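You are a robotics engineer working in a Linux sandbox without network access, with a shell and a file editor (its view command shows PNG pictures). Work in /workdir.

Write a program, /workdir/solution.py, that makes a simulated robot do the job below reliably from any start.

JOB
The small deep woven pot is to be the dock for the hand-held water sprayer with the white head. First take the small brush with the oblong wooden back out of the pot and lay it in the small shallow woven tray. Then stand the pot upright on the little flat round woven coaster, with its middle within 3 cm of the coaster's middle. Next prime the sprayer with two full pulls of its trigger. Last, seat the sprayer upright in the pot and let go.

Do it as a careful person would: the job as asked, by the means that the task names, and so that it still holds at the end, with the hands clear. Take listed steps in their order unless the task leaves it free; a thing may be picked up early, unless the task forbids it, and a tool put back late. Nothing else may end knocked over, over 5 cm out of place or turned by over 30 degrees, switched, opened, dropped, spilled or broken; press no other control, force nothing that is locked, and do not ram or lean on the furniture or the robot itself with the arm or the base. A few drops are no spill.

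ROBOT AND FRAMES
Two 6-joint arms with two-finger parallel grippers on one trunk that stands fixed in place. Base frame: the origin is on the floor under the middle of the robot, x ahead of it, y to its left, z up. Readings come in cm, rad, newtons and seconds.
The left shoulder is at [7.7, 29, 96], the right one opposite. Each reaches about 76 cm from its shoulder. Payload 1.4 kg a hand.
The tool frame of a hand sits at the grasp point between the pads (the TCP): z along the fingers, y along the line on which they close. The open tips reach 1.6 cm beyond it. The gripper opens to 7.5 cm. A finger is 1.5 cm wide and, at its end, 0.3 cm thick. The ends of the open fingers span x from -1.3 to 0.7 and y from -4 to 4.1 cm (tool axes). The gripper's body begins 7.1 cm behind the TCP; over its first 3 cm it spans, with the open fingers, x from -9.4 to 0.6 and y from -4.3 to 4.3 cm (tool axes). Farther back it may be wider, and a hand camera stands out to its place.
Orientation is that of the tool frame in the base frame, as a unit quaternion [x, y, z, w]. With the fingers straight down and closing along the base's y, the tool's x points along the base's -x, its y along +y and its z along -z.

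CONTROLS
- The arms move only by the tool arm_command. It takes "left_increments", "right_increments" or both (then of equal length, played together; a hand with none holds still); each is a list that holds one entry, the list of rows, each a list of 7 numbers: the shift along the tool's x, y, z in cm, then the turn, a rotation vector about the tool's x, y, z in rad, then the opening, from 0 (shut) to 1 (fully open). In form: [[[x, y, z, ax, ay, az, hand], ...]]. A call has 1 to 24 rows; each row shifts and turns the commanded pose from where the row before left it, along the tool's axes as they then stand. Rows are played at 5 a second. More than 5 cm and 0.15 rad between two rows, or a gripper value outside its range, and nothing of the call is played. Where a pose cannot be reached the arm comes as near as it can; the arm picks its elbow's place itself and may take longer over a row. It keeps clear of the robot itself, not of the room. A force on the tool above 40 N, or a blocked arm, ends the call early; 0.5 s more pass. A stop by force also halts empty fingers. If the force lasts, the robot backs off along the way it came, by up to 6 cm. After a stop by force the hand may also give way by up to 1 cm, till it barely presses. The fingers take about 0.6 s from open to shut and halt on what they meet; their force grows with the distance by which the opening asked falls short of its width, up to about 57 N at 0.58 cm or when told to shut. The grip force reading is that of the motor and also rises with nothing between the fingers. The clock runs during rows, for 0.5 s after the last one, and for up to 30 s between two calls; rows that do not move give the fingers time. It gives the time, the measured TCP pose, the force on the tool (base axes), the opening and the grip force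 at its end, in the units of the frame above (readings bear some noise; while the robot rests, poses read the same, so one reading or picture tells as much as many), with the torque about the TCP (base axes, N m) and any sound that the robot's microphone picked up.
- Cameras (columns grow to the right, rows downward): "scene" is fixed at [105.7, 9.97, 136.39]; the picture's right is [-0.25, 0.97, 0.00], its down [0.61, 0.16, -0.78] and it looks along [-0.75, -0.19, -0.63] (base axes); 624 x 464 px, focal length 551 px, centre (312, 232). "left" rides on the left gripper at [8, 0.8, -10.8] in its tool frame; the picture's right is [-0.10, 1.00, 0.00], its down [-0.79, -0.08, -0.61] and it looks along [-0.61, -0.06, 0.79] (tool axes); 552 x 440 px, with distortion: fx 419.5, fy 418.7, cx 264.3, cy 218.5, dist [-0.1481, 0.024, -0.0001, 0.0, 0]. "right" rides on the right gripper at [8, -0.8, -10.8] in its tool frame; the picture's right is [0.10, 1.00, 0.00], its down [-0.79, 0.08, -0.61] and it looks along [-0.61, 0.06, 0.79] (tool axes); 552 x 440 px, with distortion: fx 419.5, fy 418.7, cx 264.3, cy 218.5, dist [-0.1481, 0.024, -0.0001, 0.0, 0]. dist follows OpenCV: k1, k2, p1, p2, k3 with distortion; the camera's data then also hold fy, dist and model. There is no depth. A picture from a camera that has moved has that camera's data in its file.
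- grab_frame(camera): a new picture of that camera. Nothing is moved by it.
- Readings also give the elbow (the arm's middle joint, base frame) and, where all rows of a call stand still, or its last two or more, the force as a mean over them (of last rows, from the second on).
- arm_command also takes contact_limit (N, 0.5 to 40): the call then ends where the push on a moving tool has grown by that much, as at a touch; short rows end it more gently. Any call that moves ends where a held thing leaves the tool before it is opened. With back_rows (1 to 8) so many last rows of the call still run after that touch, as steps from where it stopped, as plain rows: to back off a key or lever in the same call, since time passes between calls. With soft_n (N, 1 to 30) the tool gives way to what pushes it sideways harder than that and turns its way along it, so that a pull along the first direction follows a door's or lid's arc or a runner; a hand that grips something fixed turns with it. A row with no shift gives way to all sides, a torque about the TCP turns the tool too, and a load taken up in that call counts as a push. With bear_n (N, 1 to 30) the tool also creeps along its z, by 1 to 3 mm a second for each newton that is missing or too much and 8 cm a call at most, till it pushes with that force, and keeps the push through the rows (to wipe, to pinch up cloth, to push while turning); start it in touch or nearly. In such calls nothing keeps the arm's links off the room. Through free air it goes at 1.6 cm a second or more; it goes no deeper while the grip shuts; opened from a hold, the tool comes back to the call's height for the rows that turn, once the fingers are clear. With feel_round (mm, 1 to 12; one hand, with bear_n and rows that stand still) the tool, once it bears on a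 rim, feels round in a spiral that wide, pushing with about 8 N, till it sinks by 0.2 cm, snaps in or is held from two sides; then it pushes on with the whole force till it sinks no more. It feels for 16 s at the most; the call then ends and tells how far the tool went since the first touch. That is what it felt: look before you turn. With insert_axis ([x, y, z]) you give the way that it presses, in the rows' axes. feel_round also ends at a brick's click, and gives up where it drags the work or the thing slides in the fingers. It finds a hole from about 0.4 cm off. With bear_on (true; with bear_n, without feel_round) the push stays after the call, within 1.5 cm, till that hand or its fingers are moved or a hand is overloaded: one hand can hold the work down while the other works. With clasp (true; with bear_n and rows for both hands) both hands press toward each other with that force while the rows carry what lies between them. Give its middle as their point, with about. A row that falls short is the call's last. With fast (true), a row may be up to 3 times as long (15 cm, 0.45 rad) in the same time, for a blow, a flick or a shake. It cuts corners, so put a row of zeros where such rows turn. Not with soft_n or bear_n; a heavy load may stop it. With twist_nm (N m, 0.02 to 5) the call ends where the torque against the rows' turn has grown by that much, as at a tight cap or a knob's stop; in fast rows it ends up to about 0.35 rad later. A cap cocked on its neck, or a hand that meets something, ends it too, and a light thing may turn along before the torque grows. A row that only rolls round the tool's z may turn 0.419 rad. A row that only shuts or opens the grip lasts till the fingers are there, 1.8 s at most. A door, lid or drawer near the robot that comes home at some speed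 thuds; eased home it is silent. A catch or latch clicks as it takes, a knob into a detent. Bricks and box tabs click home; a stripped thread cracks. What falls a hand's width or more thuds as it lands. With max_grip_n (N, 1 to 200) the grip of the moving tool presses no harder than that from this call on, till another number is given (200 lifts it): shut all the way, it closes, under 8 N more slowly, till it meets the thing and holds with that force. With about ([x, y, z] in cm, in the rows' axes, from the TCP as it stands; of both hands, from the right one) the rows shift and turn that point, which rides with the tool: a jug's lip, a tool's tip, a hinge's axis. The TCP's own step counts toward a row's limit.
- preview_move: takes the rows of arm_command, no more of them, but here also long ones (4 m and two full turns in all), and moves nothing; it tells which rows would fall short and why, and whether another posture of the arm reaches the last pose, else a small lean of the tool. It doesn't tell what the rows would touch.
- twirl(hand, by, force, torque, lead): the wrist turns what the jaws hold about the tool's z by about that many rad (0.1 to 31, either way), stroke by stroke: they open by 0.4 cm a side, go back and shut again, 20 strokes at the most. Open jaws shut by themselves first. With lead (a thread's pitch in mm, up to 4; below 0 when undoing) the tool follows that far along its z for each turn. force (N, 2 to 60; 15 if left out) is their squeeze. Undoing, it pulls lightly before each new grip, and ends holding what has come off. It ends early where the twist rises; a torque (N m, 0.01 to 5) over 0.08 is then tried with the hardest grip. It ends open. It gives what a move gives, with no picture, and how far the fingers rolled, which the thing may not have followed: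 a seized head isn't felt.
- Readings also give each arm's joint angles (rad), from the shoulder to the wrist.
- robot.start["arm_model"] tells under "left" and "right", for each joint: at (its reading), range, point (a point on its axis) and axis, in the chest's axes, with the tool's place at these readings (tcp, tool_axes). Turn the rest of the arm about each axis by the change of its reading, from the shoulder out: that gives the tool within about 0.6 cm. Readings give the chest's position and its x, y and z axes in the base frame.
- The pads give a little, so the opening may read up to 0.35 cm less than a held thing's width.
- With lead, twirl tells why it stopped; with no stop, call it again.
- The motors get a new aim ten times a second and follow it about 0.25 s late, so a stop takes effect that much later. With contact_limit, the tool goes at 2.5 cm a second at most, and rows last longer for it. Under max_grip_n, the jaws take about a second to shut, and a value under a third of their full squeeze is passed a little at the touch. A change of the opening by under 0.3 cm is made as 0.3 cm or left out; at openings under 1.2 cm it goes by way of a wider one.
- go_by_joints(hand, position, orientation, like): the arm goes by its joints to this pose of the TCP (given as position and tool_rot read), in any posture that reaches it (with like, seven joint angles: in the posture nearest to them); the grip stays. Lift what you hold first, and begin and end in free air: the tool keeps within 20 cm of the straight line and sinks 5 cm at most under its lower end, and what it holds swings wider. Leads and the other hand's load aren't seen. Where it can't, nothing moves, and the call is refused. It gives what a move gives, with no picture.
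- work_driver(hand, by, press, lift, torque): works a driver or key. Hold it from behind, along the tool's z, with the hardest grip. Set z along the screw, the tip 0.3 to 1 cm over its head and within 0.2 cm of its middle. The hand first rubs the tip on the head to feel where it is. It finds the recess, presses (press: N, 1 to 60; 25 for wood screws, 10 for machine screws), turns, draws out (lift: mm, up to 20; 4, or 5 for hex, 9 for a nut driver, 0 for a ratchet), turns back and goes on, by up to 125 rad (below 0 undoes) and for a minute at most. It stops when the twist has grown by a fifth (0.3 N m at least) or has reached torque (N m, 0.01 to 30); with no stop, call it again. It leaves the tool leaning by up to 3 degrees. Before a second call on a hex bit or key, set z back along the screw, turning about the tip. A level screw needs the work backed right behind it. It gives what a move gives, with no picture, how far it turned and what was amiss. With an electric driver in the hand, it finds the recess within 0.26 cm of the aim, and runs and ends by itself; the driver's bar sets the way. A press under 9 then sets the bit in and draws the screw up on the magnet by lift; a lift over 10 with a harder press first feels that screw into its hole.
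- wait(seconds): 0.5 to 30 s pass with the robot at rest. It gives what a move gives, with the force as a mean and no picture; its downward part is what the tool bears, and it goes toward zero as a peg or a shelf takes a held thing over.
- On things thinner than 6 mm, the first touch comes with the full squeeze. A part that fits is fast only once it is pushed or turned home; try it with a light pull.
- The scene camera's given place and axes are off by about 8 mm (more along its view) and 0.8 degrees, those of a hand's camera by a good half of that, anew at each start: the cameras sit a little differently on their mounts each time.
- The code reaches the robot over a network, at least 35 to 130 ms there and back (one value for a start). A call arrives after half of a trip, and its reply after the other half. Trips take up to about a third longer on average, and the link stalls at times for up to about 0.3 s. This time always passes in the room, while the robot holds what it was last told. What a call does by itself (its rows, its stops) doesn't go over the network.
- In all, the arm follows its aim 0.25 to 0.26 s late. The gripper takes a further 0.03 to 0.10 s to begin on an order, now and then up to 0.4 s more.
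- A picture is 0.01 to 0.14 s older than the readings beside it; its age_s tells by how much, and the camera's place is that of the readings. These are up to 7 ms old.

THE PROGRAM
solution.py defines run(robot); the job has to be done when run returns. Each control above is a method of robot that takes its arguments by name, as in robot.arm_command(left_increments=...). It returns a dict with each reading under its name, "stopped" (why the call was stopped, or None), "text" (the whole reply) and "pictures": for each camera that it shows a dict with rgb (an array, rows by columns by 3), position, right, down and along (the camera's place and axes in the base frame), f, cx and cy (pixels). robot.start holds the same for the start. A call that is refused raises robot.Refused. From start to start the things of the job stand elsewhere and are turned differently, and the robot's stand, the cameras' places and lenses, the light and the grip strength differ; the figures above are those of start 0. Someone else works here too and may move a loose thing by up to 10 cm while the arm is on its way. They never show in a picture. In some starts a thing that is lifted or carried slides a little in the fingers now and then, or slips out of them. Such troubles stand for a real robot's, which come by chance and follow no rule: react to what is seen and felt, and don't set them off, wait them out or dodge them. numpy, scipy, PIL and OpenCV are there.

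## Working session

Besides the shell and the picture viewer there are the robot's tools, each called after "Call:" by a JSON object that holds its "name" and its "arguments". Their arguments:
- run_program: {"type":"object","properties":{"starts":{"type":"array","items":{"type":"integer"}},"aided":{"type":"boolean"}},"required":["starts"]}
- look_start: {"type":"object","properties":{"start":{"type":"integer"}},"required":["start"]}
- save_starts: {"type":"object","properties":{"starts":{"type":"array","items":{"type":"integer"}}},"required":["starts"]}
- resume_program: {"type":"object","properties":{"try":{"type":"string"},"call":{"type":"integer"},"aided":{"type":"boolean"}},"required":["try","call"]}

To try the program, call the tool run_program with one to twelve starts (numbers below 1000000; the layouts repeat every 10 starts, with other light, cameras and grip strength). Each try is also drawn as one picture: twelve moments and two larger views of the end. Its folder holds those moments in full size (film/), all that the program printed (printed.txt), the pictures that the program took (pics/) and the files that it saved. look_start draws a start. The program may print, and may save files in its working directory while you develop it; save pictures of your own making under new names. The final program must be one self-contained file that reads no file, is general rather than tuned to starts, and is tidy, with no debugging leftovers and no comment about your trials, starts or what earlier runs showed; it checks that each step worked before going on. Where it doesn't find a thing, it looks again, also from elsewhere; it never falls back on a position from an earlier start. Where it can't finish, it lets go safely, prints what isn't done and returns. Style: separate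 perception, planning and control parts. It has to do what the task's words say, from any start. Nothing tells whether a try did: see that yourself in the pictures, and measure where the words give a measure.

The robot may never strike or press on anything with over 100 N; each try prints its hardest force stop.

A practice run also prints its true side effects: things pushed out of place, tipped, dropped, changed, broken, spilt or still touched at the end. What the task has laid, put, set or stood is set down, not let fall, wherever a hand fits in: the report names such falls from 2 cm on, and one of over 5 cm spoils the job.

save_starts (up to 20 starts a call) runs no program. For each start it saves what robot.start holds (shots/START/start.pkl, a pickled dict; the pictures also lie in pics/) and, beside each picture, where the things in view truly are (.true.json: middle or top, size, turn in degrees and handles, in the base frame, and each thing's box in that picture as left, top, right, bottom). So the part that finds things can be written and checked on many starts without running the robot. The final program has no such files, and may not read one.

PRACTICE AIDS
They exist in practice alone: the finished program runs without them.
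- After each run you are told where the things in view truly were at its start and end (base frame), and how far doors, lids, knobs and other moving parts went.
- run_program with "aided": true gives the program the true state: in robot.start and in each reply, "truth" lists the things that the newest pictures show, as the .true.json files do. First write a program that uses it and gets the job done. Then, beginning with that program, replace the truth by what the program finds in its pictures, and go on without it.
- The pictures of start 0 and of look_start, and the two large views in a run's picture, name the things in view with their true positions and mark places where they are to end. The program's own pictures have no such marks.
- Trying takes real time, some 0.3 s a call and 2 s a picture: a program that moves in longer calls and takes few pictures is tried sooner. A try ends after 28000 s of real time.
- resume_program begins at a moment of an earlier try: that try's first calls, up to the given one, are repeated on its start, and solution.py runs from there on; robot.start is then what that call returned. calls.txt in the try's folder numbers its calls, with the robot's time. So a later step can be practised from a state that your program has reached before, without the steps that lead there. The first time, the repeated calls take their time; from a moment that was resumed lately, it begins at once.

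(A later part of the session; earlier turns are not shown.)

Call:
{"name": "run_program", "arguments": {"starts": [3,5,7,8], "aided": true}}

```text
start 3: the program ran to its end; ended at 196 s after 152 calls; force stops 0; side effects: none; picture: runs/008_start3/film.png
truly, at the start (base frame, cm): small bristle brush middle [48.0, -9.0, 74.1], turned -90.0 degrees; small woven tray middle [50.3, -29.3, 73.1], turned -66.0 degrees; woven pot middle [48.0, -9.0, 75.0], turned -90.0 degrees; woven coaster middle [69.9, -5.9, 72.2], turned -134.0 degrees; trigger of the sprayer middle [61.0, 10.9, 89.1], turned to -0.0 degrees (shut 0.0, open 20.0); water sprayer middle [61.0, 7.0, 79.8], turned -90.0 degrees; woven pot top [48.0, -9.0, 72.3], turned -90.0 degrees; spray head of the water sprayer middle [61.0, 8.7, 83.1], turned -90.0 degrees
truly, at the end (base frame, cm): small bristle brush middle [50.6, -29.3, 74.1], turned -140.0 degrees; small woven tray middle [50.3, -29.3, 73.1], turned -66.0 degrees; woven pot middle [70.3, -5.7, 75.3], turned -100.0 degrees; woven coaster middle [69.9, -5.9, 72.2], turned -134.0 degrees; trigger of the sprayer middle [72.4, -2.5, 89.9], turned to -0.0 degrees (shut 0.0, open 20.0); water sprayer middle [70.7, -6.1, 80.6], turned -114.0 degrees; peeled vine middle [35.6, 47.5, 72.1]; whole vine middle [50.1, 41.3, 72.4]; whole vine middle [51.2, 42.0, 72.4]; lid middle [51.0, -59.0, 83.9], turned -90.0 degrees; whole vine middle [41.3, 56.3, 72.4]; whole vine middle [51.2, 50.9, 72.4]; wood varnish tin middle [51.0, -59.0, 77.8], turned -90.0 degrees; long whole vine middle [35.3, 67.5, 72.2]; whole vine middle [45.0, 66.3, 72.7]; paint brush middle [67.0, -47.0, 72.8], turned 85.0 degrees
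truly, parts that move: trigger of the sprayer turns from 0 (shut) to 20 (open) degrees: -0 at the start, -0 to 20 on the way, -0 at the end
Trying to seat the sprayer in the pot: the right arm was stopped in row 2 (right hand): the arm was blocked; the commanded pose is now the measured one
Putting the sprayer aside: the right arm was stopped in row 3 (right hand): the arm was blocked; the commanded pose is now the measured one
The job is done.

start 5: the program ran to its end; ended at 161 s after 120 calls; force stops 0; side effects: none; picture: runs/008_start5/film.png
truly, at the start (base frame, cm): small bristle brush middle [47.0, 16.5, 74.1], turned -90.0 degrees; small woven tray middle [43.3, -13.7, 73.1], turned -148.0 degrees; woven pot middle [47.0, 16.5, 75.0], turned -90.0 degrees; woven coaster middle [68.6, 13.4, 72.2], turned -164.0 degrees; trigger of the sprayer middle [60.0, 36.4, 89.1], turned to -0.0 degrees (shut 0.0, open 20.0); water sprayer middle [60.0, 32.5, 79.8], turned -90.0 degrees; woven pot top [47.0, 16.5, 72.3], turned -90.0 degrees; lid middle [46.0, -49.0, 83.9], turned -90.0 degrees; wood varnish tin middle [46.0, -49.0, 77.8], turned -90.0 degrees; spray head of the water sprayer middle [60.0, 34.2, 83.1], turned -90.0 degrees; paint brush middle [66.0, -21.5, 72.8], turned 85.0 degrees; whole vine middle [45.1, 51.3, 72.4]; whole vine middle [46.2, 52.0, 72.4]
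truly, at the end (base frame, cm): small bristle brush middle [43.5, -14.4, 74.1], turned -69.0 degrees; small woven tray middle [43.3, -13.7, 73.1], turned -147.0 degrees; woven pot middle [68.5, 13.0, 75.3], turned -101.0 degrees; trigger of the sprayer middle [71.0, 17.1, 89.9], turned to -0.0 degrees (shut 0.0, open 20.0); water sprayer middle [69.8, 13.3, 80.6], turned -108.0 degrees; lid middle [46.0, -49.0, 83.9], turned -90.0 degrees; wood varnish tin middle [46.0, -49.0, 77.8], turned -90.0 degrees; whole vine middle [45.1, 51.3, 72.4]; peeled vine middle [30.6, 57.6, 72.1]; whole vine middle [46.2, 52.0, 72.4]; whole vine middle [46.1, 60.9, 72.4]; whole vine middle [36.3, 66.3, 72.4]
truly, parts that move: trigger of the sprayer turns from 0 (shut) to 20 (open) degrees: -0 at the start, -0 to 20 on the way, -0 at the end
The job is done.

start 7: the program ran to its end; ended at 234 s after 162 calls; force stops 0; side effects: none; picture: runs/008_start7/film.png
truly, at the start (base frame, cm): small bristle brush middle [52.0, -3.9, 74.1], turned -90.0 degrees; small woven tray middle [44.3, -23.5, 73.1], turned 112.0 degrees; woven pot middle [52.0, -3.9, 75.0], turned -90.0 degrees; woven coaster middle [72.4, 0.2, 72.2], turned -28.0 degrees; trigger of the sprayer middle [65.0, 16.0, 89.1], turned to -0.0 degrees (shut 0.0, open 20.0); water sprayer middle [65.0, 12.1, 79.8], turned -90.0 degrees; woven pot top [52.0, -3.9, 72.3], turned -90.0 degrees; spray head of the water sprayer middle [65.0, 13.8, 83.1], turned -90.0 degrees
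truly, at the end (base frame, cm): small bristle brush middle [44.7, -23.5, 74.1], turned -131.0 degrees; small woven tray middle [44.3, -23.5, 73.1], turned 112.0 degrees; woven pot middle [71.1, -1.0, 75.3], turned -150.0 degrees; woven coaster middle [72.5, 0.2, 72.2], turned -28.0 degrees; trigger of the sprayer middle [72.2, 1.1, 89.9], turned to -0.0 degrees (shut 0.0, open 20.0); water sprayer middle [70.9, -2.6, 80.6], turned -109.0 degrees; peeled vine middle [35.6, 47.5, 72.1]; whole vine middle [50.1, 41.3, 72.4]; whole vine middle [51.2, 42.0, 72.4]; lid middle [51.0, -59.0, 83.9], turned -90.0 degrees; whole vine middle [41.3, 56.3, 72.4]; whole vine middle [51.2, 50.9, 72.4]; wood varnish tin middle [51.0, -59.0, 77.8], turned -90.0 degrees; long whole vine middle [35.3, 67.5, 72.2]; whole vine middle [45.0, 66.3, 72.7]
truly, parts that move: trigger of the sprayer turns from 0 (shut) to 20 (open) degrees: -0 at the start, -0 to 20 on the way, -0 at the end
The job is done.

start 8: the program ran to its end; ended at 183 s after 131 calls; force stops 0; side effects: none; picture: runs/008_start8/film.png
truly, at the start (base frame, cm): small bristle brush middle [47.0, 1.9, 74.1], turned -90.0 degrees; small woven tray middle [43.6, -22.7, 73.1], turned -8.0 degrees; woven pot middle [47.0, 1.9, 75.0], turned -90.0 degrees; woven coaster middle [66.3, 2.2, 72.2], turned -152.0 degrees; trigger of the sprayer middle [60.0, 21.8, 89.1], turned to -0.0 degrees (shut 0.0, open 20.0); water sprayer middle [60.0, 17.9, 79.8], turned -90.0 degrees; woven pot top [47.0, 1.9, 72.3], turned -90.0 degrees; spray head of the water sprayer middle [60.0, 19.6, 83.1], turned -90.0 degrees
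truly, at the end (base frame, cm): small bristle brush middle [43.6, -22.7, 74.1], turned -118.0 degrees; small woven tray middle [43.6, -22.7, 73.1], turned -8.0 degrees; woven pot middle [66.0, 2.0, 75.3], turned -98.0 degrees; trigger of the sprayer middle [64.8, 6.1, 89.9], turned to -0.0 degrees (shut 0.0, open 20.0); water sprayer middle [66.1, 2.4, 80.6], turned -71.0 degrees; woven pot top [66.0, 2.0, 72.7], turned -98.0 degrees; lid middle [46.0, -54.0, 83.9], turned -90.0 degrees; peeled vine middle [30.6, 52.5, 72.1]; whole vine middle [45.1, 46.3, 72.4]; wood varnish tin middle [46.0, -54.0, 77.8], turned -90.0 degrees; whole vine middle [46.2, 47.0, 72.4]; whole vine middle [46.2, 55.9, 72.4]; whole vine middle [36.3, 61.3, 72.4]; paint brush middle [66.0, -36.1, 72.8], turned 85.0 degrees
truly, parts that move: trigger of the sprayer turns from 0 (shut) to 20 (open) degrees: -0 at the start, -0 to 20 on the way, -0 at the end
The job is done.
```

```bash
cd /workdir/dev; ls; wc -l src/*.py; ls ../runs 2>/dev/null | tail -30
```

```text
arm.py
build.sh
devtail.py
ev.py
explib.py
he1.py
he2.py
he3.py
he4.py
hz.py
kin.py
lib.py
mont.py
pnp.py
pv.py
rect.py
rp.py
src
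t1.py
t2.py
t3.py
t4.py
t5.py
t6.py
t7.py
t8.py
t9.py
  165 src/a_base.py
  218 src/b_picture.py
  329 src/d_world.py
   76 src/e_kin.py
  236 src/f_plan.py
  357 src/g_control.py
 1381 total
002_start0
003_start13
003_start24
003_start8
003_start9
006_start0
007_start0
007_start1
007_start2
007_start3
007_start4
007_start5
007_start6
007_start7
007_start8
007_start9
008_start3
008_start5
008_start7
008_start8
```

```bash
cd /workdir/dev; cat src/a_base.py src/b_picture.py
```

```text
"""Dock a water sprayer in a woven pot.

The brush goes from the pot into the tray, the pot onto the coaster; the sprayer is primed
with two pulls of its trigger and then seated in the pot.

Parts: geometry and shapes, perception (Picture, World), planning (Kinematics, Planner),
control (Hands) and the job itself (Job). Lengths are in cm, angles in rad.
"""
import contextlib
import itertools
from collections import namedtuple

import cv2
import numpy as np
from numpy.linalg import inv
from scipy.spatial import ConvexHull
from scipy.spatial.transform import Rotation

HANDS = ("left", "right")
UP = np.array([0.0, 0.0, 1.0])
TABLE_Z = 72.0
DEG = np.pi / 180


class Setback(Exception):
    """A step did not work out as planned."""


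# ======================================================================================
# Geometry and shapes
# ======================================================================================

def pose(position=(0, 0, 0), rotation=np.eye(3)):
    """4 x 4 transforms; the arguments may hold many."""
    position, rotation = np.asarray(position, float), np.asarray(rotation, float)
    result = np.zeros(np.broadcast_shapes(position.shape[:-1], rotation.shape[:-2]) + (4, 4))
    result[..., :3, :3], result[..., :3, 3], result[..., 3, 3] = rotation, position, 1
    return result


def turn(axis, angle):
    """Rotation matrices about the axis "x", "y" or "z"."""
    i, j = {"x": (1, 2), "y": (2, 0), "z": (0, 1)}[axis]
    result = np.broadcast_to(np.eye(3), np.shape(angle) + (3, 3)).copy()
    result[..., i, i] = result[..., j, j] = np.cos(angle)
    result[..., j, i], result[..., i, j] = np.sin(angle), -np.sin(angle)
    return result


def rotation_of(vector):
    return Rotation.from_rotvec(vector).as_matrix()


def vector_of(rotation):
    return Rotation.from_matrix(rotation).as_rotvec()


def nudge(six):
    """The transform of a shift (first three) and a rotation vector (last three)."""
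    return pose(six[..., :3], rotation_of(six[..., 3:]))


def six_of(transform):
    return np.concatenate([transform[..., :3, 3], vector_of(transform[..., :3, :3])], -1)


def apply(transform, points):
    return points @ np.swapaxes(transform[..., :3, :3], -1, -2) + transform[..., None, :3, 3]


def shifted(transform, shift):
    return pose(shift) @ transform


def yaw_of(transform):
    return np.arctan2(transform[1, 0], transform[0, 0])


def lean_of(transform):
    return np.arccos(transform[..., 2, 2].clip(-1, 1))


def wrapped(angle, period=2 * np.pi):
    return (angle + period / 2) % period - period / 2


def gap(a, b):
    """Level distance between the origins of two transforms."""
    return np.linalg.norm((a - b)[..., :2, 3], axis=-1)


def way_length(a, b, per_rad):
    """How far apart two poses are; a turn counts so many cm to the rad."""
    step = six_of(inv(a) @ b)
    return np.maximum(np.linalg.norm(step[..., :3], axis=-1), per_rad * np.linalg.norm(step[..., 3:], axis=-1))


def other_hand(hand):
    return HANDS[hand == "left"]


def lathe(*profile, sides=32):
    """Points of a round solid, from (radius, height) pairs."""
    a = np.linspace(0, 2 * np.pi, sides, endpoint=False)
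    return np.array([(r * c, r * s, z) for r, z in profile for c, s in zip(np.cos(a), np.sin(a))])


def box(xs, ys, zs):
    return np.array(list(itertools.product(xs, ys, zs)), float)


def slab(profile, half_width):
    """Points of a flat solid, from its outline in x and z."""
    return np.array([(x, y, z) for x, z in profile for y in (-half_width, half_width)])


# A thing is a list of convex parts; its origin lies in the middle of its foot, and its x runs
# along the brush's back or the sprayer's nozzle. The cue tells how a part shows in a picture.
Part = namedtuple("Part", "cue points")
POT_RADIUS, POT_HEIGHT = 6.1, 5.9
SHAPES = {
    "tray": [Part("weave", lathe((6.8, 0.0), (7.8, 0.8), (8.25, 2.1)))],
    "pot": [Part("weave", lathe((4.9, 0.0), (5.7, 1.0), (6.05, 2.6), (POT_RADIUS, 5.8)))],
    "coaster": [Part("weave", lathe((4.6, 0.2)))],
    "brush": [Part("wood", np.vstack([box((-4.0, 4.0), (-1.8, 1.8), (2.7, 3.1)),
                                      box((-4.7, 4.7), (-1.0, 1.0), (2.7, 3.1)),
                                      box((-4.2, 4.2), (-1.4, 1.4), (3.4,))])),
              Part(None, box((-4.3, 4.3), (-1.5, 1.5), (0.0, 2.1)))],
    "sprayer": [Part("blue", lathe((1.8, 14.3), (1.8, 16.0), sides=20)),
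                Part("blue", slab([(3.15, 19.3), (3.95, 19.3), (4.65, 16.6), (3.87, 16.6)], 0.65)),
                Part("blue", slab([(3.87, 16.6), (4.65, 16.6), (4.45, 14.55), (3.85, 14.55)], 0.65)),
                Part("blue", lathe((0.75, 5.1), (0.65, 6.2), sides=12)[:, [2, 1, 0]] + 20.3 * UP),
                Part(None, box((-2.8, 5.1), (-1.1, 1.1), (19.25, 21.4))),
                Part(None, lathe((1.1, 16.0), (1.1, 19.3), sides=12)),
                Part(None, lathe((3.2, 0.0), (3.2, 11.2), (1.55, 14.3), sides=16))],
}
POINTS = {name: np.vstack([part.points for part in parts]) for name, parts in SHAPES.items()}
ROUND = ("tray", "pot", "coaster")
RESTS_ON = {"brush": ("pot", "tray"), "pot": ("coaster",), "sprayer": ("pot",)}
FLOOR = 0.38        # height of the coaster's top and of the pot's and the tray's floor
FULL_OPENING = 7.5


# The things as bodies to keep clear of: upright tubes (x, inner and outer radius, bottom, top).
BODIES = {"tray": [(0, 7.0, 8.3, 0, 2.2)], "pot": [(0, 5.55, 6.15, 0, POT_HEIGHT)], "coaster": [(0, -9, 4.6, 0, FLOOR)],
          "brush": [(x, -9, 1.9, 0, 3.4) for x in (-3, 0, 3)],
          "sprayer": [(0, -9, 3.2, 0, 13), (0, -9, 1.8, 13, 19.2), (4, -9, 0.8, 14.5, 19.2),
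                      *[(x, -9, 1.3, 19.2, 21.4) for x in (-1.7, 0.5, 2.8, 5)]]}


def clearance(points, name, place, solid=False):
    """Distance of points from a thing; as a solid, a pot is taken to be full to its rim."""
    x, inner, outer, bottom, top = np.array(BODIES[name]).T
    local = apply(inv(place), points)
    radius = np.hypot(local[..., :1] - x, local[..., 1:2])
    aside = radius - outer if solid else np.maximum(radius - outer, inner - radius)
    above = np.maximum(local[..., 2:] - top, bottom - local[..., 2:])
    return (np.hypot(aside.clip(0), above.clip(0)) + np.maximum(aside, above).clip(None, 0)).min(-1)


def finger(side, opening, whole=False):
    """One finger in the tool frame: its slim end, or all of it."""
    cuts = [(1.6, -0.6, 0.6, 0.2), (-0.6, -2.2, 0.62, 0.55)] + whole * [(-7.1, -7.5, 0.7, 2.7)]
    return np.vstack([box((top, bottom), (side * opening / 2, side * (opening / 2 + thick)), (z,))
                      for z, top, bottom, thick in cuts])


# ======================================================================================
# Perception
# ======================================================================================

def disc(size):
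    size = max(3, int(size) | 1)
    return cv2.getStructuringElement(cv2.MORPH_ELLIPSE, (size, size))


def blurred(image, sigma):
    return cv2.GaussianBlur(image, (0, 0), sigma)


def lookup(image, pixels):
    """Interpolated values of an image at these pixels; zero outside of it."""
    flat = np.clip(pixels, -9, 9999).reshape(-1, pixels.shape[-2], 2).astype(np.float32)
    rows = [cv2.remap(image, flat[i:i + 30000], None, cv2.INTER_LINEAR)
            for i in range(0, len(flat), 30000)]
    return np.vstack(rows).reshape(pixels.shape[:-1])


class Picture:
    """One picture with its lens, and the cues by which the things show in it."""

    def __init__(self, camera, data):
        self.camera, self.rgb = camera, data["rgb"].astype(np.float32)
        self.focal = np.array([data["f"], data.get("fy", data["f"])])
        self.centre = np.array([data["cx"], data["cy"]]) - 0.5
        self.radial = data.get("dist", (0, 0))[:2]
        axes = np.array([data["right"], data["down"], data["along"]]).T
        self.given_pose = pose(data["position"], Rotation.from_matrix(axes).as_matrix())
        self.cues = {}

    def project(self, points):
        """Pixels of points in the camera's frame."""
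        flat = points[..., :2] / np.maximum(points[..., 2:], 0.5)
        r2 = np.minimum((flat ** 2).sum(-1, keepdims=True), 1.2)
        return flat * (1 + self.radial[0] * r2 + self.radial[1] * r2 ** 2) * self.focal + self.centre

    def scale(self, points):
        """Pixels per cm at points in the camera's frame."""
        return self.focal[0] / np.maximum(points[..., 2], 4.0)

    def cover(self, solids):
        """Mask of the pixels that these convex solids cover (points in the camera's frame)."""
        mask = np.zeros(self.rgb.shape[:2], np.uint8)
        for points in solids:
            if points[:, 2].max() > 1:
                hull = cv2.convexHull(np.round(self.project(points)).astype(np.int32))
                cv2.fillConvexPoly(mask, hull, 1)
        return mask

    def cue(self, kind, scale):
        """Map from 0 to 1 of how much each pixel looks like this kind, at about this scale."""
        scale = 1.3 ** round(np.log(scale) / np.log(1.3)) if kind in ("weave", "wood") else 0
        if (kind, scale) not in self.cues:
            self.cues[kind, scale] = np.clip(getattr(self, "_" + kind)(scale), 0, 1).astype(np.float32)
        return self.cues[kind, scale]

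    def _weave(self, scale):
        grey = np.log(blurred(self.rgb.mean(2), max(0.5, 0.04 * scale)) + 8)
        kernel = disc(max(7, 0.8 * scale))
        ripple = (cv2.morphologyEx(grey, cv2.MORPH_CLOSE, kernel)
                  - cv2.morphologyEx(grey, cv2.MORPH_OPEN, kernel))
        return (ripple - 0.12) / 0.35

    def _wood(self, scale):
        colour = np.log(blurred(self.rgb, max(0.7, 0.04 * scale)) + 15)
        red, yellow = (tint - np.median(tint) for tint in (colour[..., 0] - colour[..., 1], colour[..., 1] - colour[..., 2]))
        warm = np.minimum((red - 0.06) / 0.08, (0.7 - yellow) / 0.15).clip(0, 1) * (1 - self.cue("weave", scale))
        light = np.exp(colour[..., 0])
        brightest = cv2.dilate(cv2.morphologyEx(warm * light, cv2.MORPH_OPEN, disc(0.7 * scale)), np.ones((int(4 * scale),) * 2))
        warm *= ((light / (brightest + 1) - 0.35) / 0.2).clip(0, 1)
        return cv2.morphologyEx(warm, cv2.MORPH_OPEN, disc(0.7 * scale))

    def _blue(self, _):
        colour = blurred(self.rgb, 0.6)
        colour = colour / np.median(colour.reshape(-1, 3) / (colour.mean(2).reshape(-1, 1) + 1), axis=0)
        return ((colour[..., 2] - colour[..., 0]) / (colour[..., 2] + 15) - 0.15) / 0.3

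    def _dark(self, _):
        return (5.5 - np.log(blurred(self.rgb[..., 0], 0.6) + 8)) / 3


def outline(pixels, count):
    """Evenly spaced samples on the convex outline of projected points (many sets at once).

    Gives the two point indices between which each sample lies, its share of the way from the
    first to the second, its pixel and the outward normal.
    """
    angles = np.linspace(0, 2 * np.pi, count, endpoint=False) + 0.01
    corners = np.argmax(pixels @ np.array([np.cos(angles), np.sin(angles)]), axis=-2)
    starts = np.take_along_axis(pixels, corners[..., None], -2)
    steps = np.roll(starts, -1, -2) - starts
    lengths = np.linalg.norm(steps, axis=-1) + 1e-9
    ends = np.cumsum(lengths, -1)
    way = (np.arange(count) + 0.5) / count * ends[..., -1:]
    side = (way[..., None] > ends[..., None, :]).sum(-1)
    first, second, length, end = (np.take_along_axis(a, side, -1)
                                  for a in (corners, np.roll(corners, -1, -1), lengths, ends))
    start, step = (np.take_along_axis(a, side[..., None], -2) for a in (starts, steps))
    share = 1 - (end - way) / length
    normal = step[..., ::-1] * (1, -1) / length[..., None]
    return first, second, share, start + share[..., None] * step, normal


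# A measurement of a small step away from a pose, as information matrix and vector; how many
# points of the outline have an edge in the picture, and their share of those in view.
Match = namedtuple("Match", "matrix vector count share")
SCATTER = np.random.default_rng(0).normal(size=(900, 6)) * np.repeat([0, 0.15, 0.4, 1, 1.4], [1, 99, 200, 400, 200])[:, None]


class Sighting:
    """Matches the parts of one thing against one picture; poses are in the camera's frame."""

    PROBE = {"weave": 0.7, "wood": 0.6, "blue": 0.3, "dark": 0.15}   # cm either side of an outline
    CONTRAST = {"weave": 0.25, "wood": 0.3, "blue": 0.35, "dark": 0.06}
    SEARCH = {"weave": 1.2, "wood": 1.1, "blue": 0.6, "dark": 0.2}   # cm within which edges are sought

    def __init__(self, picture, parts, hidden, near):
        self.picture, self.all_parts = picture, parts
        self.parts = [p for p in parts if p.cue]
        self.kind = self.parts[0].cue
        self.middle = self.parts[0].points.mean(0)
        self.seen = np.ones(picture.rgb.shape[:2], np.float32) - hidden
        self.cue = picture.cue(self.kind, float(self.scale(near)))

    def scale(self, place):
        return self.picture.scale(apply(place, self.middle[None]))[..., 0]

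    def stepped(self, place, steps):
        """The poses after small steps, which turn the thing about the middle of its first part."""
        return place @ pose(self.middle) @ nudge(steps) @ pose(-self.middle)

    def fill(self, places):
        """How much the middle of the first part looks like the thing at each pose; a cheap test."""
        core = self.middle + np.abs(self.parts[0].points - self.middle).max(0)[[1, 1, 2]] * lathe((0.7, 0.3), sides=6)
        return lookup(self.cue * self.seen, self.picture.project(apply(places, core))).mean(-1)

    def score(self, places, parts=None):
        """Contrast across the outline at each pose (to 1), and the share of the outline in view."""
        reach = np.maximum(self.PROBE[self.kind] * self.scale(places), 1.5)[..., None, None]
        contrast, shown = [], []
        for part in self.parts[:parts]:
            *_, pixel, normal = outline(self.picture.project(apply(places, part.points)), 24)
            inner, outer = pixel - reach * normal, pixel + reach * normal
            seen = lookup(self.seen, inner) * lookup(self.seen, outer)
            contrast.append(seen * (lookup(self.cue, inner) - lookup(self.cue, outer)))
            shown.append(seen)
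        weights = np.array([2.0] + [1.0] * (len(shown) - 1))
        return (np.average(np.mean(values, -1), 0, weights) for values in (contrast, shown))

    def edges(self, place, search):
        """Outline points, their normals, their edges in the picture, and how many are in view."""
        scale = float(self.scale(place))
        width = int(max(3, self.PROBE[self.kind] * scale))
        reach = int(max(5, 2 * search * self.SEARCH[self.kind] * scale))
        offsets = 0.5 * (np.arange(-reach - width, reach + width) + 0.5)
        found, in_view = [], 0
        for part in self.parts:
            first, second, share, _, normal = outline(self.picture.project(apply(place, part.points)), 60)
            points = part.points[first] + share[:, None] * (part.points[second] - part.points[first])
            pixel = self.picture.project(apply(place, points))
            probes = pixel[:, None] + offsets[:, None] * normal[:, None]
            sums = np.pad(np.cumsum(lookup(self.cue, probes), 1), ((0, 0), (1, 0)))
            step = (2 * sums[:, width:-width] - sums[:, :-2 * width] - sums[:, 2 * width:]) / width
            best = np.argmax(step - 0.05 * np.linspace(-1, 1, 2 * reach + 1) ** 2, axis=1)
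            edge = pixel + 0.5 * (best - reach)[:, None] * normal
            across = np.array([-0.5, 0, 0.5])[:, None] * width * normal[:, None]
            sharp = (step.max(1) > self.CONTRAST[self.kind]) & (best > 0) & (best < 2 * reach)
            clear = [lookup(self.seen, at[:, None] + across).min(1) > 0.9 for at in (pixel, edge)]
            shown = clear[0] & (clear[1] | ~sharp) & ~self.screened(part, place, points)
            good = shown & sharp
            found.append((points[good], normal[good], edge[good]))
            in_view += shown.sum()
        return *(np.vstack(column) for column in zip(*found)), in_view

    def screened(self, part, place, points):
        """Which points of a part lie behind, or at the joint with, another part of the thing."""
        eye = inv(place)[:3, 3]
        rays = (eye - points) / np.linalg.norm(eye - points, axis=1, keepdims=True)
        way = points[:, None] + np.arange(0, 8, 0.5)[:, None] * rays[:, None]
        result = np.zeros(len(points), bool)
        for other in self.all_parts:
            if other is not part:
                faces = ConvexHull(other.points).equations
                result |= ((way @ faces[:, :3].T + faces[:, 3]).max(-1) < 0.08).any(1)
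        return result

    def guess(self, place, covariance):
        """The likely step away from a pose after which the outline has the most contrast."""
        root, best = np.linalg.cholesky(covariance), np.zeros(6)
        for draws in (SCATTER, 0.25 * SCATTER[::3]):
            draws = best + draws
            score, _ = self.score(self.stepped(place, draws @ root.T))
            best = draws[np.argmax(score - 0.004 * (draws ** 2).sum(1))]
        return root @ best

    def fit(self, place, covariance):
        """Measures the step from a pose to where the picture shows the thing; None if it doesn't."""
        step, prior = self.guess(place, covariance), inv(4 * covariance)
        noise = 0.7 + {"weave": 0.07, "wood": 0.09}.get(self.kind, 0.01) * float(self.scale(place))
        trials = np.vstack([np.zeros(6), 1e-4 * np.eye(6)])
        for search in (1.0, 0.8, 0.6, 0.5):
            points, normal, edge, in_view = self.edges(self.stepped(place, step), search)
            if len(points) < 8:
                return None
            for _ in range(3):
                misses = ((edge - self.picture.project(apply(self.stepped(place, step + trials), points))) * normal).sum(-1)
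                miss, slope = misses[0], (misses[0] - misses[1:]).T / 1e-4
                spread = max(noise, 1.5 * np.median(np.abs(miss)))
                weight = 0.2 / noise ** 2 / (1 + (miss / spread) ** 2) ** 2
                matrix, vector = slope.T @ (weight[:, None] * slope), slope.T @ (weight * (miss + slope @ step))
                step = np.linalg.solve(prior + matrix, vector)
        count = (np.abs(miss) < 2.7 * noise).sum()
        return Match(matrix, vector, count, count / in_view)
```

```bash
cd /workdir/dev; cat src/d_world.py src/e_kin.py
```

```text
class World:
    """Where the things and the hands truly are: one Kalman filter over all pictures.

    Beside the things' poses it keeps the errors of the scene camera, of each hand camera's mount,
    of each arm's joint readings, and a rest of each hand's error that drifts as the arm moves.
    """

    SPREAD = {"scene": [0.9, 0.9, 1.4] + 3 * [0.8 * DEG], "mount": 3 * [0.45] + 3 * [0.45 * DEG],
              "joints": DEG * np.array([1.5, 2.5, 3.5, 5.0, 2.5, 3.5]), "drift": 3 * [0.35] + 3 * [0.7 * DEG],
              "upright": [1, 1, 0.03, 0.004, 0.004, 0.15], "tumbled": [1, 1, 0.3, 0.08, 0.08, 0.15],
              "held": [0.4, 0.15, 0.4, 0.03, 0.07, 0.04]}

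    def __init__(self, start):
        keys = [("scene", None), *itertools.product(("mount", "joints", "drift"), HANDS), *SHAPES]
        self.slot = {key: np.arange(6 * i, 6 * i + 6) for i, key in enumerate(keys)}
        self.numbers = np.zeros(6 * len(keys))
        self.covariance = np.diag(np.concatenate([self.SPREAD.get(key[0], np.zeros(6)) for key in keys]) ** 2)
        self.arms = {h: Kinematics(start["arm_model"][h], np.array(start["chest position"])) for h in HANDS}
        self.anchor, self.held, self.read, self.opening, self.posture, self.mount = {}, {}, {}, {}, {}, {}
        self.lost, self.fallen = set(SHAPES), set()
        self.take_readings(start)
        for hand in HANDS:
            self.mount[hand] = inv(self.read[hand]) @ Picture(hand, start["pictures"][hand]).given_pose
            # The joints' errors turn the hand, but before the shoulder they hardly shift the fingertips.
            posture = self.arms[hand].posture(pose(self.arms[hand].base + (28, 0, -8), aimed(0, 0.25)))[0]
            slope = self.slope(lambda numbers: self.hand_error(hand, posture, numbers))
            self.update(slope, Match(np.diag([5.0, 5, 5, 0, 0, 0]), np.zeros(6), 0, 0), np.zeros((6, 6)))

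    # ---- the filter ----

    def slope(self, pose_of):
        """How a pose that is a function of the numbers changes with each of them."""
        return six_of(inv(pose_of(self.numbers)) @ pose_of(self.numbers + 1e-5 * np.eye(len(self.numbers)))).T / 1e-5

    def update(self, slope, match, bias):
        """Takes in a measurement with this covariance of its bias, unless it is too far off."""
        spread = np.eye(6) + match.matrix @ (slope @ self.covariance @ slope.T + bias)
        if match.vector @ np.linalg.solve(spread @ match.matrix + 1e-6 * np.eye(6), match.vector) > 25:
            return False
        gain = self.covariance @ slope.T @ inv(spread)
        self.numbers = self.numbers + gain @ match.vector
        covariance = self.covariance - gain @ match.matrix @ slope @ self.covariance
        self.covariance = (covariance + covariance.T) / 2
        return True

    def loosen(self, key, spread, keep=1.0):
        """Keeps this share of what is known about one slot, and adds this much doubt."""
        slot = self.slot[key]
        self.numbers[slot] *= keep
        self.covariance[slot] *= keep
        self.covariance[:, slot] *= keep
        self.covariance[slot, slot] += np.square(spread) * (1, 1, 1, 1, 1, key not in ROUND or key in self.held.values())

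    def own(self, key, numbers):
        return (self.numbers if numbers is None else numbers)[..., self.slot[key]]

    def snapshot(self):
        return self.numbers.copy(), self.covariance.copy(), dict(self.anchor)

    def restore(self, snapshot):
        self.numbers, self.covariance, self.anchor = snapshot

    # ---- the robot ----

    def take_readings(self, reply):
        for hand in HANDS:
            self.read[hand] = pose(reply[hand + "_position"], Rotation.from_quat(reply[hand + "_tool_rot"]).as_matrix())
            self.opening[hand] = reply[hand + "_opening"]
            posture = self.arms[hand].posture(self.read[hand])[0]
            change = np.linalg.norm(posture - self.posture.get(hand, posture))
            keep = np.exp(-change / 1.5 - min(change, 0.03))
            self.posture[hand] = posture
            self.loosen(("drift", hand), np.sqrt(1 - keep ** 2) * np.array(self.SPREAD["drift"]), keep)

    def hand_error(self, hand, posture, numbers=None):
        """Takes the tool frame as it is read in this posture to the true one."""
        arm = self.arms[hand]
        return (inv(arm.tool(posture)) @ arm.tool(posture + self.own(("joints", hand), numbers))
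                @ nudge(self.own(("drift", hand), numbers)))

    def tool(self, hand, numbers=None):
        return self.read[hand] @ self.hand_error(hand, self.posture[hand], numbers)

    def as_read(self, hand, tools):
        """What the readings are with the hand truly at these poses."""
        posture = self.arms[hand].posture(tools)[0] - self.own(("joints", hand), None)
        return tools @ inv(self.hand_error(hand, posture))

    def balls(self, hand, posture, opening):
        return self.arms[hand].balls(posture + self.own(("joints", hand), None), opening)

    def lens(self, hand, numbers=None):
        """The hand camera in the tool frame."""
        return self.mount[hand] @ nudge(self.own(("mount", hand), numbers))

    def eye(self, picture, numbers=None):
        if picture.camera == "scene":
            return picture.given_pose @ nudge(self.own(("scene", None), numbers))
        return self.tool(picture.camera, numbers) @ self.lens(picture.camera, numbers)

    # ---- the things ----

    def standing(self):
        """The things that have been found and are in no hand."""
        return [name for name in SHAPES if name in self.anchor and name not in self.held.values()]

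    def place(self, name, numbers=None):
        step = nudge(self.own(name, numbers))
        for hand, load in self.held.items():
            if load == name:
                return self.tool(hand, numbers) @ step @ self.anchor[name]
        return self.anchor[name] @ step

    def base_of(self, name):
        """The thing that this one stands in or on, if any."""
        bases = [base for base in RESTS_ON.get(name, ()) if base in self.standing()]
        return next((base for base in bases if gap(self.place(name), self.place(base)) < 6), None)

    def grounded(self, name, places):
        """These poses of a thing, raised or lowered until it rests on the table or on a base."""
        floor = TABLE_Z
        for base in set(RESTS_ON.get(name, ())) & set(self.standing()):
            floor = np.where(gap(places, self.place(base)) < 6, self.place(base)[2, 3] + FLOOR, floor)
        lowest = (places[..., 2, :3] @ POINTS[name].T).min(-1) + places[..., 2, 3]
        return shifted(places, (floor - lowest)[..., None] * UP)

    def expect(self, name, place, spread=1.0):
        """A thing rests about here, give or take so many cm."""
        upright = lean_of(place) < 10 * DEG
        if upright:
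            place = pose(place[:3, 3], turn("z", yaw_of(place)))
        self.anchor[name] = self.grounded(name, place)
        doubt = np.array(self.SPREAD["upright" if upright else "tumbled"])
        self.loosen(name, doubt * (spread, spread, 1, 1, 1, 1), keep=0.0)

    def take(self, hand, name, tool_in_thing):
        self.held[hand], self.anchor[name] = name, inv(tool_in_thing)
        self.loosen(name, self.SPREAD["held"], keep=0.0)
        self.fallen.discard(name)

    def lose(self, name):
        """It is no longer known where a thing is, or whether it is upright."""
        self.lost.add(name)
        self.fallen.add(name)

    def release(self, hand):
        name = self.held[hand]
        place = self.place(name)
        del self.held[hand]
        self.expect(name, pose(place[:3, 3], turn("z", yaw_of(place))))


class Eyes:
    """Takes pictures and brings the world up to date with them."""

    ORDER = ("sprayer", "tray", "pot", "coaster", "brush")
    AREA = ((24, 86), (-46, 46))
    # How a thing may come to rest when it has fallen, as turns from upright.
    TUMBLES = {"brush": [turn("y", angle * DEG) for angle in (18, 32, 46, 60)]}

    def __init__(self, robot, world):
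        self.robot, self.world = robot, world
        self.finger_views = dict.fromkeys(HANDS, 0)

    def look(self, *cameras):
        return self.study([Picture(c, self.robot.grab_frame(camera=c)["pictures"][c]) for c in cameras])

    def study(self, pictures):
        """Tells for each thing which cameras saw it. Lost things are sought anew, and so are things
        that are missing from their place, if the scene camera is there to have its say."""
        world, seen, missed = self.world, {name: set() for name in SHAPES}, set()
        names = [name for name in SHAPES if name not in world.lost]
        for name in world.held.values():
            world.loosen(name, 0.5 * np.array(world.SPREAD["held"]))
        for picture in pictures:
            camera = picture.camera
            if camera in HANDS and camera not in world.held and self.finger_views[camera] < 3:
                self.finger_views[camera] += self.see_fingers(picture)
            matches = {name: self.track(picture, name) for name in names}
            if camera in HANDS and not any(matches.values()) and any(seen[n] and matches[n] is False for n in names):
                world.loosen(("drift", camera), 3 * np.array(world.SPREAD["drift"]))
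                matches.update({name: self.track(picture, name) for name in names if seen[name]})
            for name, match in matches.items():
                if match:
                    seen[name].add(camera)
                elif match is False and name in world.standing() and pictures[0].camera == "scene":
                    missed.add(name)
        for name in self.ORDER:
            if name in world.lost or (name in missed and not seen[name]):
                seen[name] = self.relocate(pictures, name)
        return seen

    # ---- what a picture can show ----

    def hidden(self, picture, name):
        """Pixels in which the robot or another thing may hide this thing."""
        world, eye = self.world, self.world.eye(picture)
        to_camera, mask = inv(eye), np.zeros(picture.rgb.shape[:2], np.uint8)
        own = apply(world.place(name), SHAPES[name][0].points) if name in world.anchor else np.array([[999, 0, TABLE_Z]])
        distance = np.linalg.norm(own - eye[:3, 3], axis=1).max()
        for hand in HANDS:
            if hand == picture.camera:
                mask |= self.own_fingers(picture)
                continue
            centres, radii = world.balls(hand, world.posture[hand], world.opening[hand])
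            for centre, radius in zip(apply(to_camera, centres), radii):
                if 6 < centre[2] < distance + 3 and np.abs(centre[:2]).max() < centre[2]:
                    pixel = tuple(int(v) for v in picture.project(centre))
                    cv2.circle(mask, pixel, int((radius + 0.5) * picture.scale(centre)), 1, -1)
        for other in world.anchor.keys() - {name}:
            points, place = apply(world.place(other), POINTS[other]), to_camera @ world.place(other)
            alike = SHAPES[other][0].cue == SHAPES[name][0].cue
            before = (points[:, 2].max() > own[:, 2].min()
                      and gap(eye, world.place(other)) < np.linalg.norm((own - eye[:3, 3])[:, :2], axis=1).max() + 3)
            if (alike or before) and not (other == "coaster" and name in world.anchor and world.base_of(name) == other):
                cover = picture.cover([apply(place, part.points) for part in SHAPES[other]])
                if (name, other) == ("brush", "pot"):
                    cover &= 1 - picture.cover([apply(place, lathe((POT_RADIUS - 0.5, POT_HEIGHT)))])
                mask |= cv2.dilate(cover, disc(0.8 * picture.scale(place[:3, 3])))
        return mask

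    def own_fingers(self, picture):
        solids = [finger(side, self.world.opening[picture.camera], whole=True) for side in (-1, 1)]
        solids.append(box((-9.4, 0.8), (-7, 7), (-7.0, -7.6)))
        return cv2.dilate(picture.cover([apply(inv(self.world.lens(picture.camera)), s) for s in solids]), disc(9))

    def sighting(self, picture, name):
        world = self.world
        near = world.place(name) if name in world.anchor else pose((*np.mean(self.AREA, 1), TABLE_Z))
        return Sighting(picture, SHAPES[name], self.hidden(picture, name), inv(world.eye(picture)) @ near)

    # ---- following what is known ----

    def measure(self, sighting, place_of, least_share, bias):
        """Fits a shape near its believed pose and, if it matches, takes that into the filter."""
        world = self.world
        slope = world.slope(lambda numbers: place_of(numbers) @ pose(sighting.middle))
        bias = np.diag(np.square(bias * np.array([1, 1, 0.7, 0.15, 0.15, 0.15])))
        match = sighting.fit(place_of(world.numbers), slope @ world.covariance @ slope.T + bias)
        return bool(match and match.count >= 14 and match.share >= least_share and world.update(slope, match, bias)) and match

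    def see_fingers(self, picture):
        """Finds how a camera sits on its mount, from the ends of the open fingers."""
        def place_of(numbers):
            return inv(self.world.lens(picture.camera, numbers))

        parts = [Part("dark", finger(side, self.world.opening[picture.camera])) for side in (-1, 1)]
        parts.append(Part(None, box((-3, 1), (-6, 6), (-0.45, -0.7))))
        return bool(self.measure(Sighting(picture, parts, 0, place_of(None)), place_of, 0.75, 0.02))

    def track(self, picture, name):
        """A match if the picture shows a thing where it is believed, False if not; None if it can't tell."""
        def place_of(numbers):
            return inv(self.world.eye(picture, numbers)) @ self.world.place(name, numbers)

        place, sighting = place_of(None), self.sighting(picture, name)
        _, shown = sighting.score(place)
        if shown < 0.2:
            return None
        self.world.loosen(name, 0.05 * np.array(self.world.SPREAD["upright"]))
        return self.measure(sighting, place_of, 0.6, 0.05 + 2 / sighting.scale(place)) or (False if shown > 0.4 else None)

    # ---- finding what is not ----

    def misfit(self, name, places):
        """By how many cm a brush in these poses would be in a wall, or lean on nothing."""
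        if name != "brush":
            return 0
        core = apply(places, box(np.linspace(-3.1, 3.1, 7), (0,), (1.7,)))
        room = np.min([clearance(core, other, self.world.place(other)).min(-1)
                       for other in self.world.standing() if other != name], axis=0) - 1.7
        return (np.where(lean_of(places) > 10 * DEG, np.abs(room), -room) - 0.35).clip(0, 3)

    def search(self, views, name, attitude):
        """The score and the pose with which a thing in this attitude matches some pictures best."""
        def best(places, count, test, checked=False):
            score = sum(test(sighting, to_camera @ places) for sighting, to_camera in views)
            score = score - checked * 0.3 * self.misfit(name, places)
            order = np.argsort(-score, kind="stable")[:count]
            return places[order], score[order[0]]

        def contrast(sighting, places, parts=None):
            return next(sighting.score(places, parts))

        world, upright, step = self.world, lean_of(attitude) < DEG, 1.0 if name in ROUND else 0.6
        anywhere = name in world.lost and name != "brush" and upright
        radius = 4 if name == "brush" and name not in world.fallen else 14
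        spans = self.AREA if anywhere else [(c - radius, c + radius) for c in world.place(name)[:2, 3]]
        spots = np.stack(np.meshgrid(*(np.arange(a, b, step) for a, b in spans), 0), -1).reshape(-1, 3)
        resting = pose(-(attitude @ views[0][0].middle) * (1, 1, 0), attitude)
        places, _ = best(world.grounded(name, pose(spots) @ resting), 200 if name == "brush" else 3000, Sighting.fill)
        if name == "sprayer":
            places, _ = best(places, 80, lambda *view: contrast(*view, parts=1))
        if name not in ROUND:
            spins = pose(rotation=turn("z", np.arange(0, 360, 10) * DEG))
            places = (places[:, None] @ inv(resting) @ spins @ resting).reshape(-1, 4, 4)
        doubt = step * np.array([0.6, 0.6, 0, 0, 0.15 * (not upright), 0.1 * (name not in ROUND)])
        for share in (1, 0.5):
            places, _ = best(places, 10, contrast, checked=True)
            places = views[0][0].stepped(places[:, None], share * doubt * SCATTER[::12])
            places = world.grounded(name, places.reshape(-1, 4, 4))
        places, score = best(places, 1, contrast, checked=True)
        return score * (1 if upright else 0.93), places[0]

    def relocate(self, pictures, name):
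        """Seeks a thing anew. One picture has to show it clearly, and most must agree."""
        world = self.world
        if name == "brush" and name not in world.anchor:
            if "pot" in world.lost:
                return set()
            world.expect(name, world.place("pot"))
        before = world.snapshot()
        contents = {other: (world.place(other) - world.place(name))[:3, 3]
                    for other in world.standing() if world.base_of(other) == name}
        views = [(self.sighting(picture, name), inv(world.eye(picture))) for picture in pictures]
        attitudes = [np.eye(3)] + (name in world.fallen) * self.TUMBLES.get(name, [])
        world.expect(name, max((self.search(views, name, a) for a in attitudes), key=lambda found: found[0])[1], 3.0)
        matches = {picture.camera: self.track(picture, name) for picture in pictures}
        seen = {camera for camera, match in matches.items() if match}
        clear = any(matches[c].share > 0.72 and matches[c].count > 20 + 6 * len(views[0][0].parts) for c in seen)
        if not clear or sum(match is False for match in matches.values()) > len(seen):
            world.restore(before)
            return set()
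        world.lost.discard(name)
        for other, offset in contents.items():
            world.expect(other, pose(world.place(name)[:3, 3] + offset, world.place(other)[:3, :3]))
        return seen


# ======================================================================================
# Planning
# ======================================================================================

class Kinematics:
    """Closed-form model of one arm, measured off the robot's own arm model.

    A posture holds the arm's bearing, its shoulder, elbow and wrist angles, and the hand's
    swing and roll.
    """

    # Balls (x, y, z, radius) in the tool frame that enclose a finger, and the hand behind it.
    FINGER = ((0, 0.1, 1.2, 0.45), (-0.1, 0.3, -0.7, 0.6), (-1.5, 0.3, -0.7, 0.6), (-0.2, 0.6, -2.8, 0.8),
              (-1.7, 0.6, -2.8, 0.8), (-3.2, 0.6, -2.8, 0.8), (-0.7, 1.0, -5.2, 1.4), (-4.5, 1.0, -5.2, 1.4))
    HAND = np.array([(x, y, -8.8, 2.6) for x in (-1.0, -4.4, -7.6) for y in (-4.4, 0, 4.4)]
                    + [(-4.4, 0, z, 3.6) for z in (-12.5, -16, -19.5)]
                    + [(1.5, 0, -12.3, 1.5), (5.0, 0, -12.1, 1.5), (8.7, 0.7, -11.8, 1.4), (8.7, -0.7, -11.8, 1.4)])

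    def __init__(self, model, chest):
        joints = [i for i, axis in enumerate(model["axis"]) if np.any(axis)]
        at, ranges, point, axis = (np.array(model[key])[joints] for key in ("at", "range", "point", "axis"))
        ahead = np.cross(axis[1], UP)
        wrist = point[5] + axis[5] * ((point[4] - point[5]) @ axis[5])
        chain = np.array([complex(p[2], (p - point[0]) @ ahead) for p in (*point[1:4], wrist)])
        self.base = np.array([*point[0][:2], 0]) + chest
        self.shoulder, self.links = chain[0], np.abs(np.diff(chain))
        self.wrist = np.array(model["tool_axes"]) @ (wrist - model["tcp"])
        self.straight = at[2] - np.diff(np.angle(np.diff(chain)))[0]
        half = np.diff(ranges)[:, 0] / 2
        self.limits = np.array([(-1.6, 1.6), ranges[1], (self.straight, ranges[2, 1]), ranges[3],
                                (-half[4], half[4]), (-half[5], half[5])])

    def bearing(self, place):
        return np.arctan2(place[..., 1, 3] - self.base[1], place[..., 0, 3] - self.base[0])

    def joints(self, posture):
        """Shoulder, elbow and the two wrist points."""
        slopes = np.cumsum(posture[..., 1:4], -1) - (0, self.straight, 0)
        chain = np.cumsum(self.links * np.exp(1j * slopes), -1)
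        chain = self.shoulder + np.concatenate([0 * chain[..., :1], chain], -1)
        bearing = posture[..., :1]
        return self.base + np.stack([chain.imag * np.cos(bearing), chain.imag * np.sin(bearing), chain.real], -1)

    def tool(self, posture):
        rotation = (turn("z", posture[..., 0]) @ turn("y", posture[..., 1:4].sum(-1))
                    @ turn("x", posture[..., 4]) @ turn("z", posture[..., 5]))
        return pose(self.joints(posture)[..., 3, :] - rotation @ self.wrist, rotation)

    def posture(self, tool):
        """The posture for a tool pose, and its slack: about how many cm are left to any limit."""
        wrist = apply(tool, self.wrist[None])[..., 0, :] - self.base
        bearing = np.arctan2(wrist[..., 1], wrist[..., 0])
        m = turn("z", -bearing) @ tool[..., :3, :3]
        slope = wrapped(np.arctan2(m[..., 0, 2], m[..., 2, 2]) - 2) + 2
        upper, fore, last = self.links
        span = (wrist[..., 2] + 1j * np.hypot(wrist[..., 0], wrist[..., 1])
                - self.shoulder - last * np.exp(1j * slope))
        bend = np.arccos(np.clip((np.abs(span) ** 2 - upper ** 2 - fore ** 2) / (2 * upper * fore), -1, 1))
        lean = np.angle(span) - np.angle(upper + fore * np.exp(1j * bend))
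        posture = np.stack([bearing, lean, bend + self.straight, slope - lean - bend - self.straight,
                            -np.arcsin(np.clip(m[..., 1, 2], -1, 1)), np.arctan2(m[..., 1, 0], m[..., 1, 1])], -1)
        room = 15 * np.minimum(posture - self.limits[:, 0], self.limits[:, 1] - posture)
        return posture, np.minimum(room.min(-1), upper + fore - np.abs(span))

    def balls(self, posture, opening):
        """Centres and radii of balls that enclose fingers, hand and arm, in this order."""
        fingers = [(x, side * (opening / 2 + y), z, radius) for side in (-1, 1) for x, y, z, radius in self.FINGER]
        hand = np.vstack([fingers, self.HAND])
        joints = self.joints(posture)
        shares = np.array([0, 0.25, 0.5, 0.75])[:, None, None]
        arm = joints[..., None, :3, :] * (1 - shares) + joints[..., None, 1:, :] * shares
        arm = arm.reshape(posture.shape[:-1] + (12, 3))
        return (np.concatenate([apply(self.tool(posture), hand[:, :3]), arm], -2),
                np.concatenate([hand[:, 3], np.full(12, 4.2)]))
```

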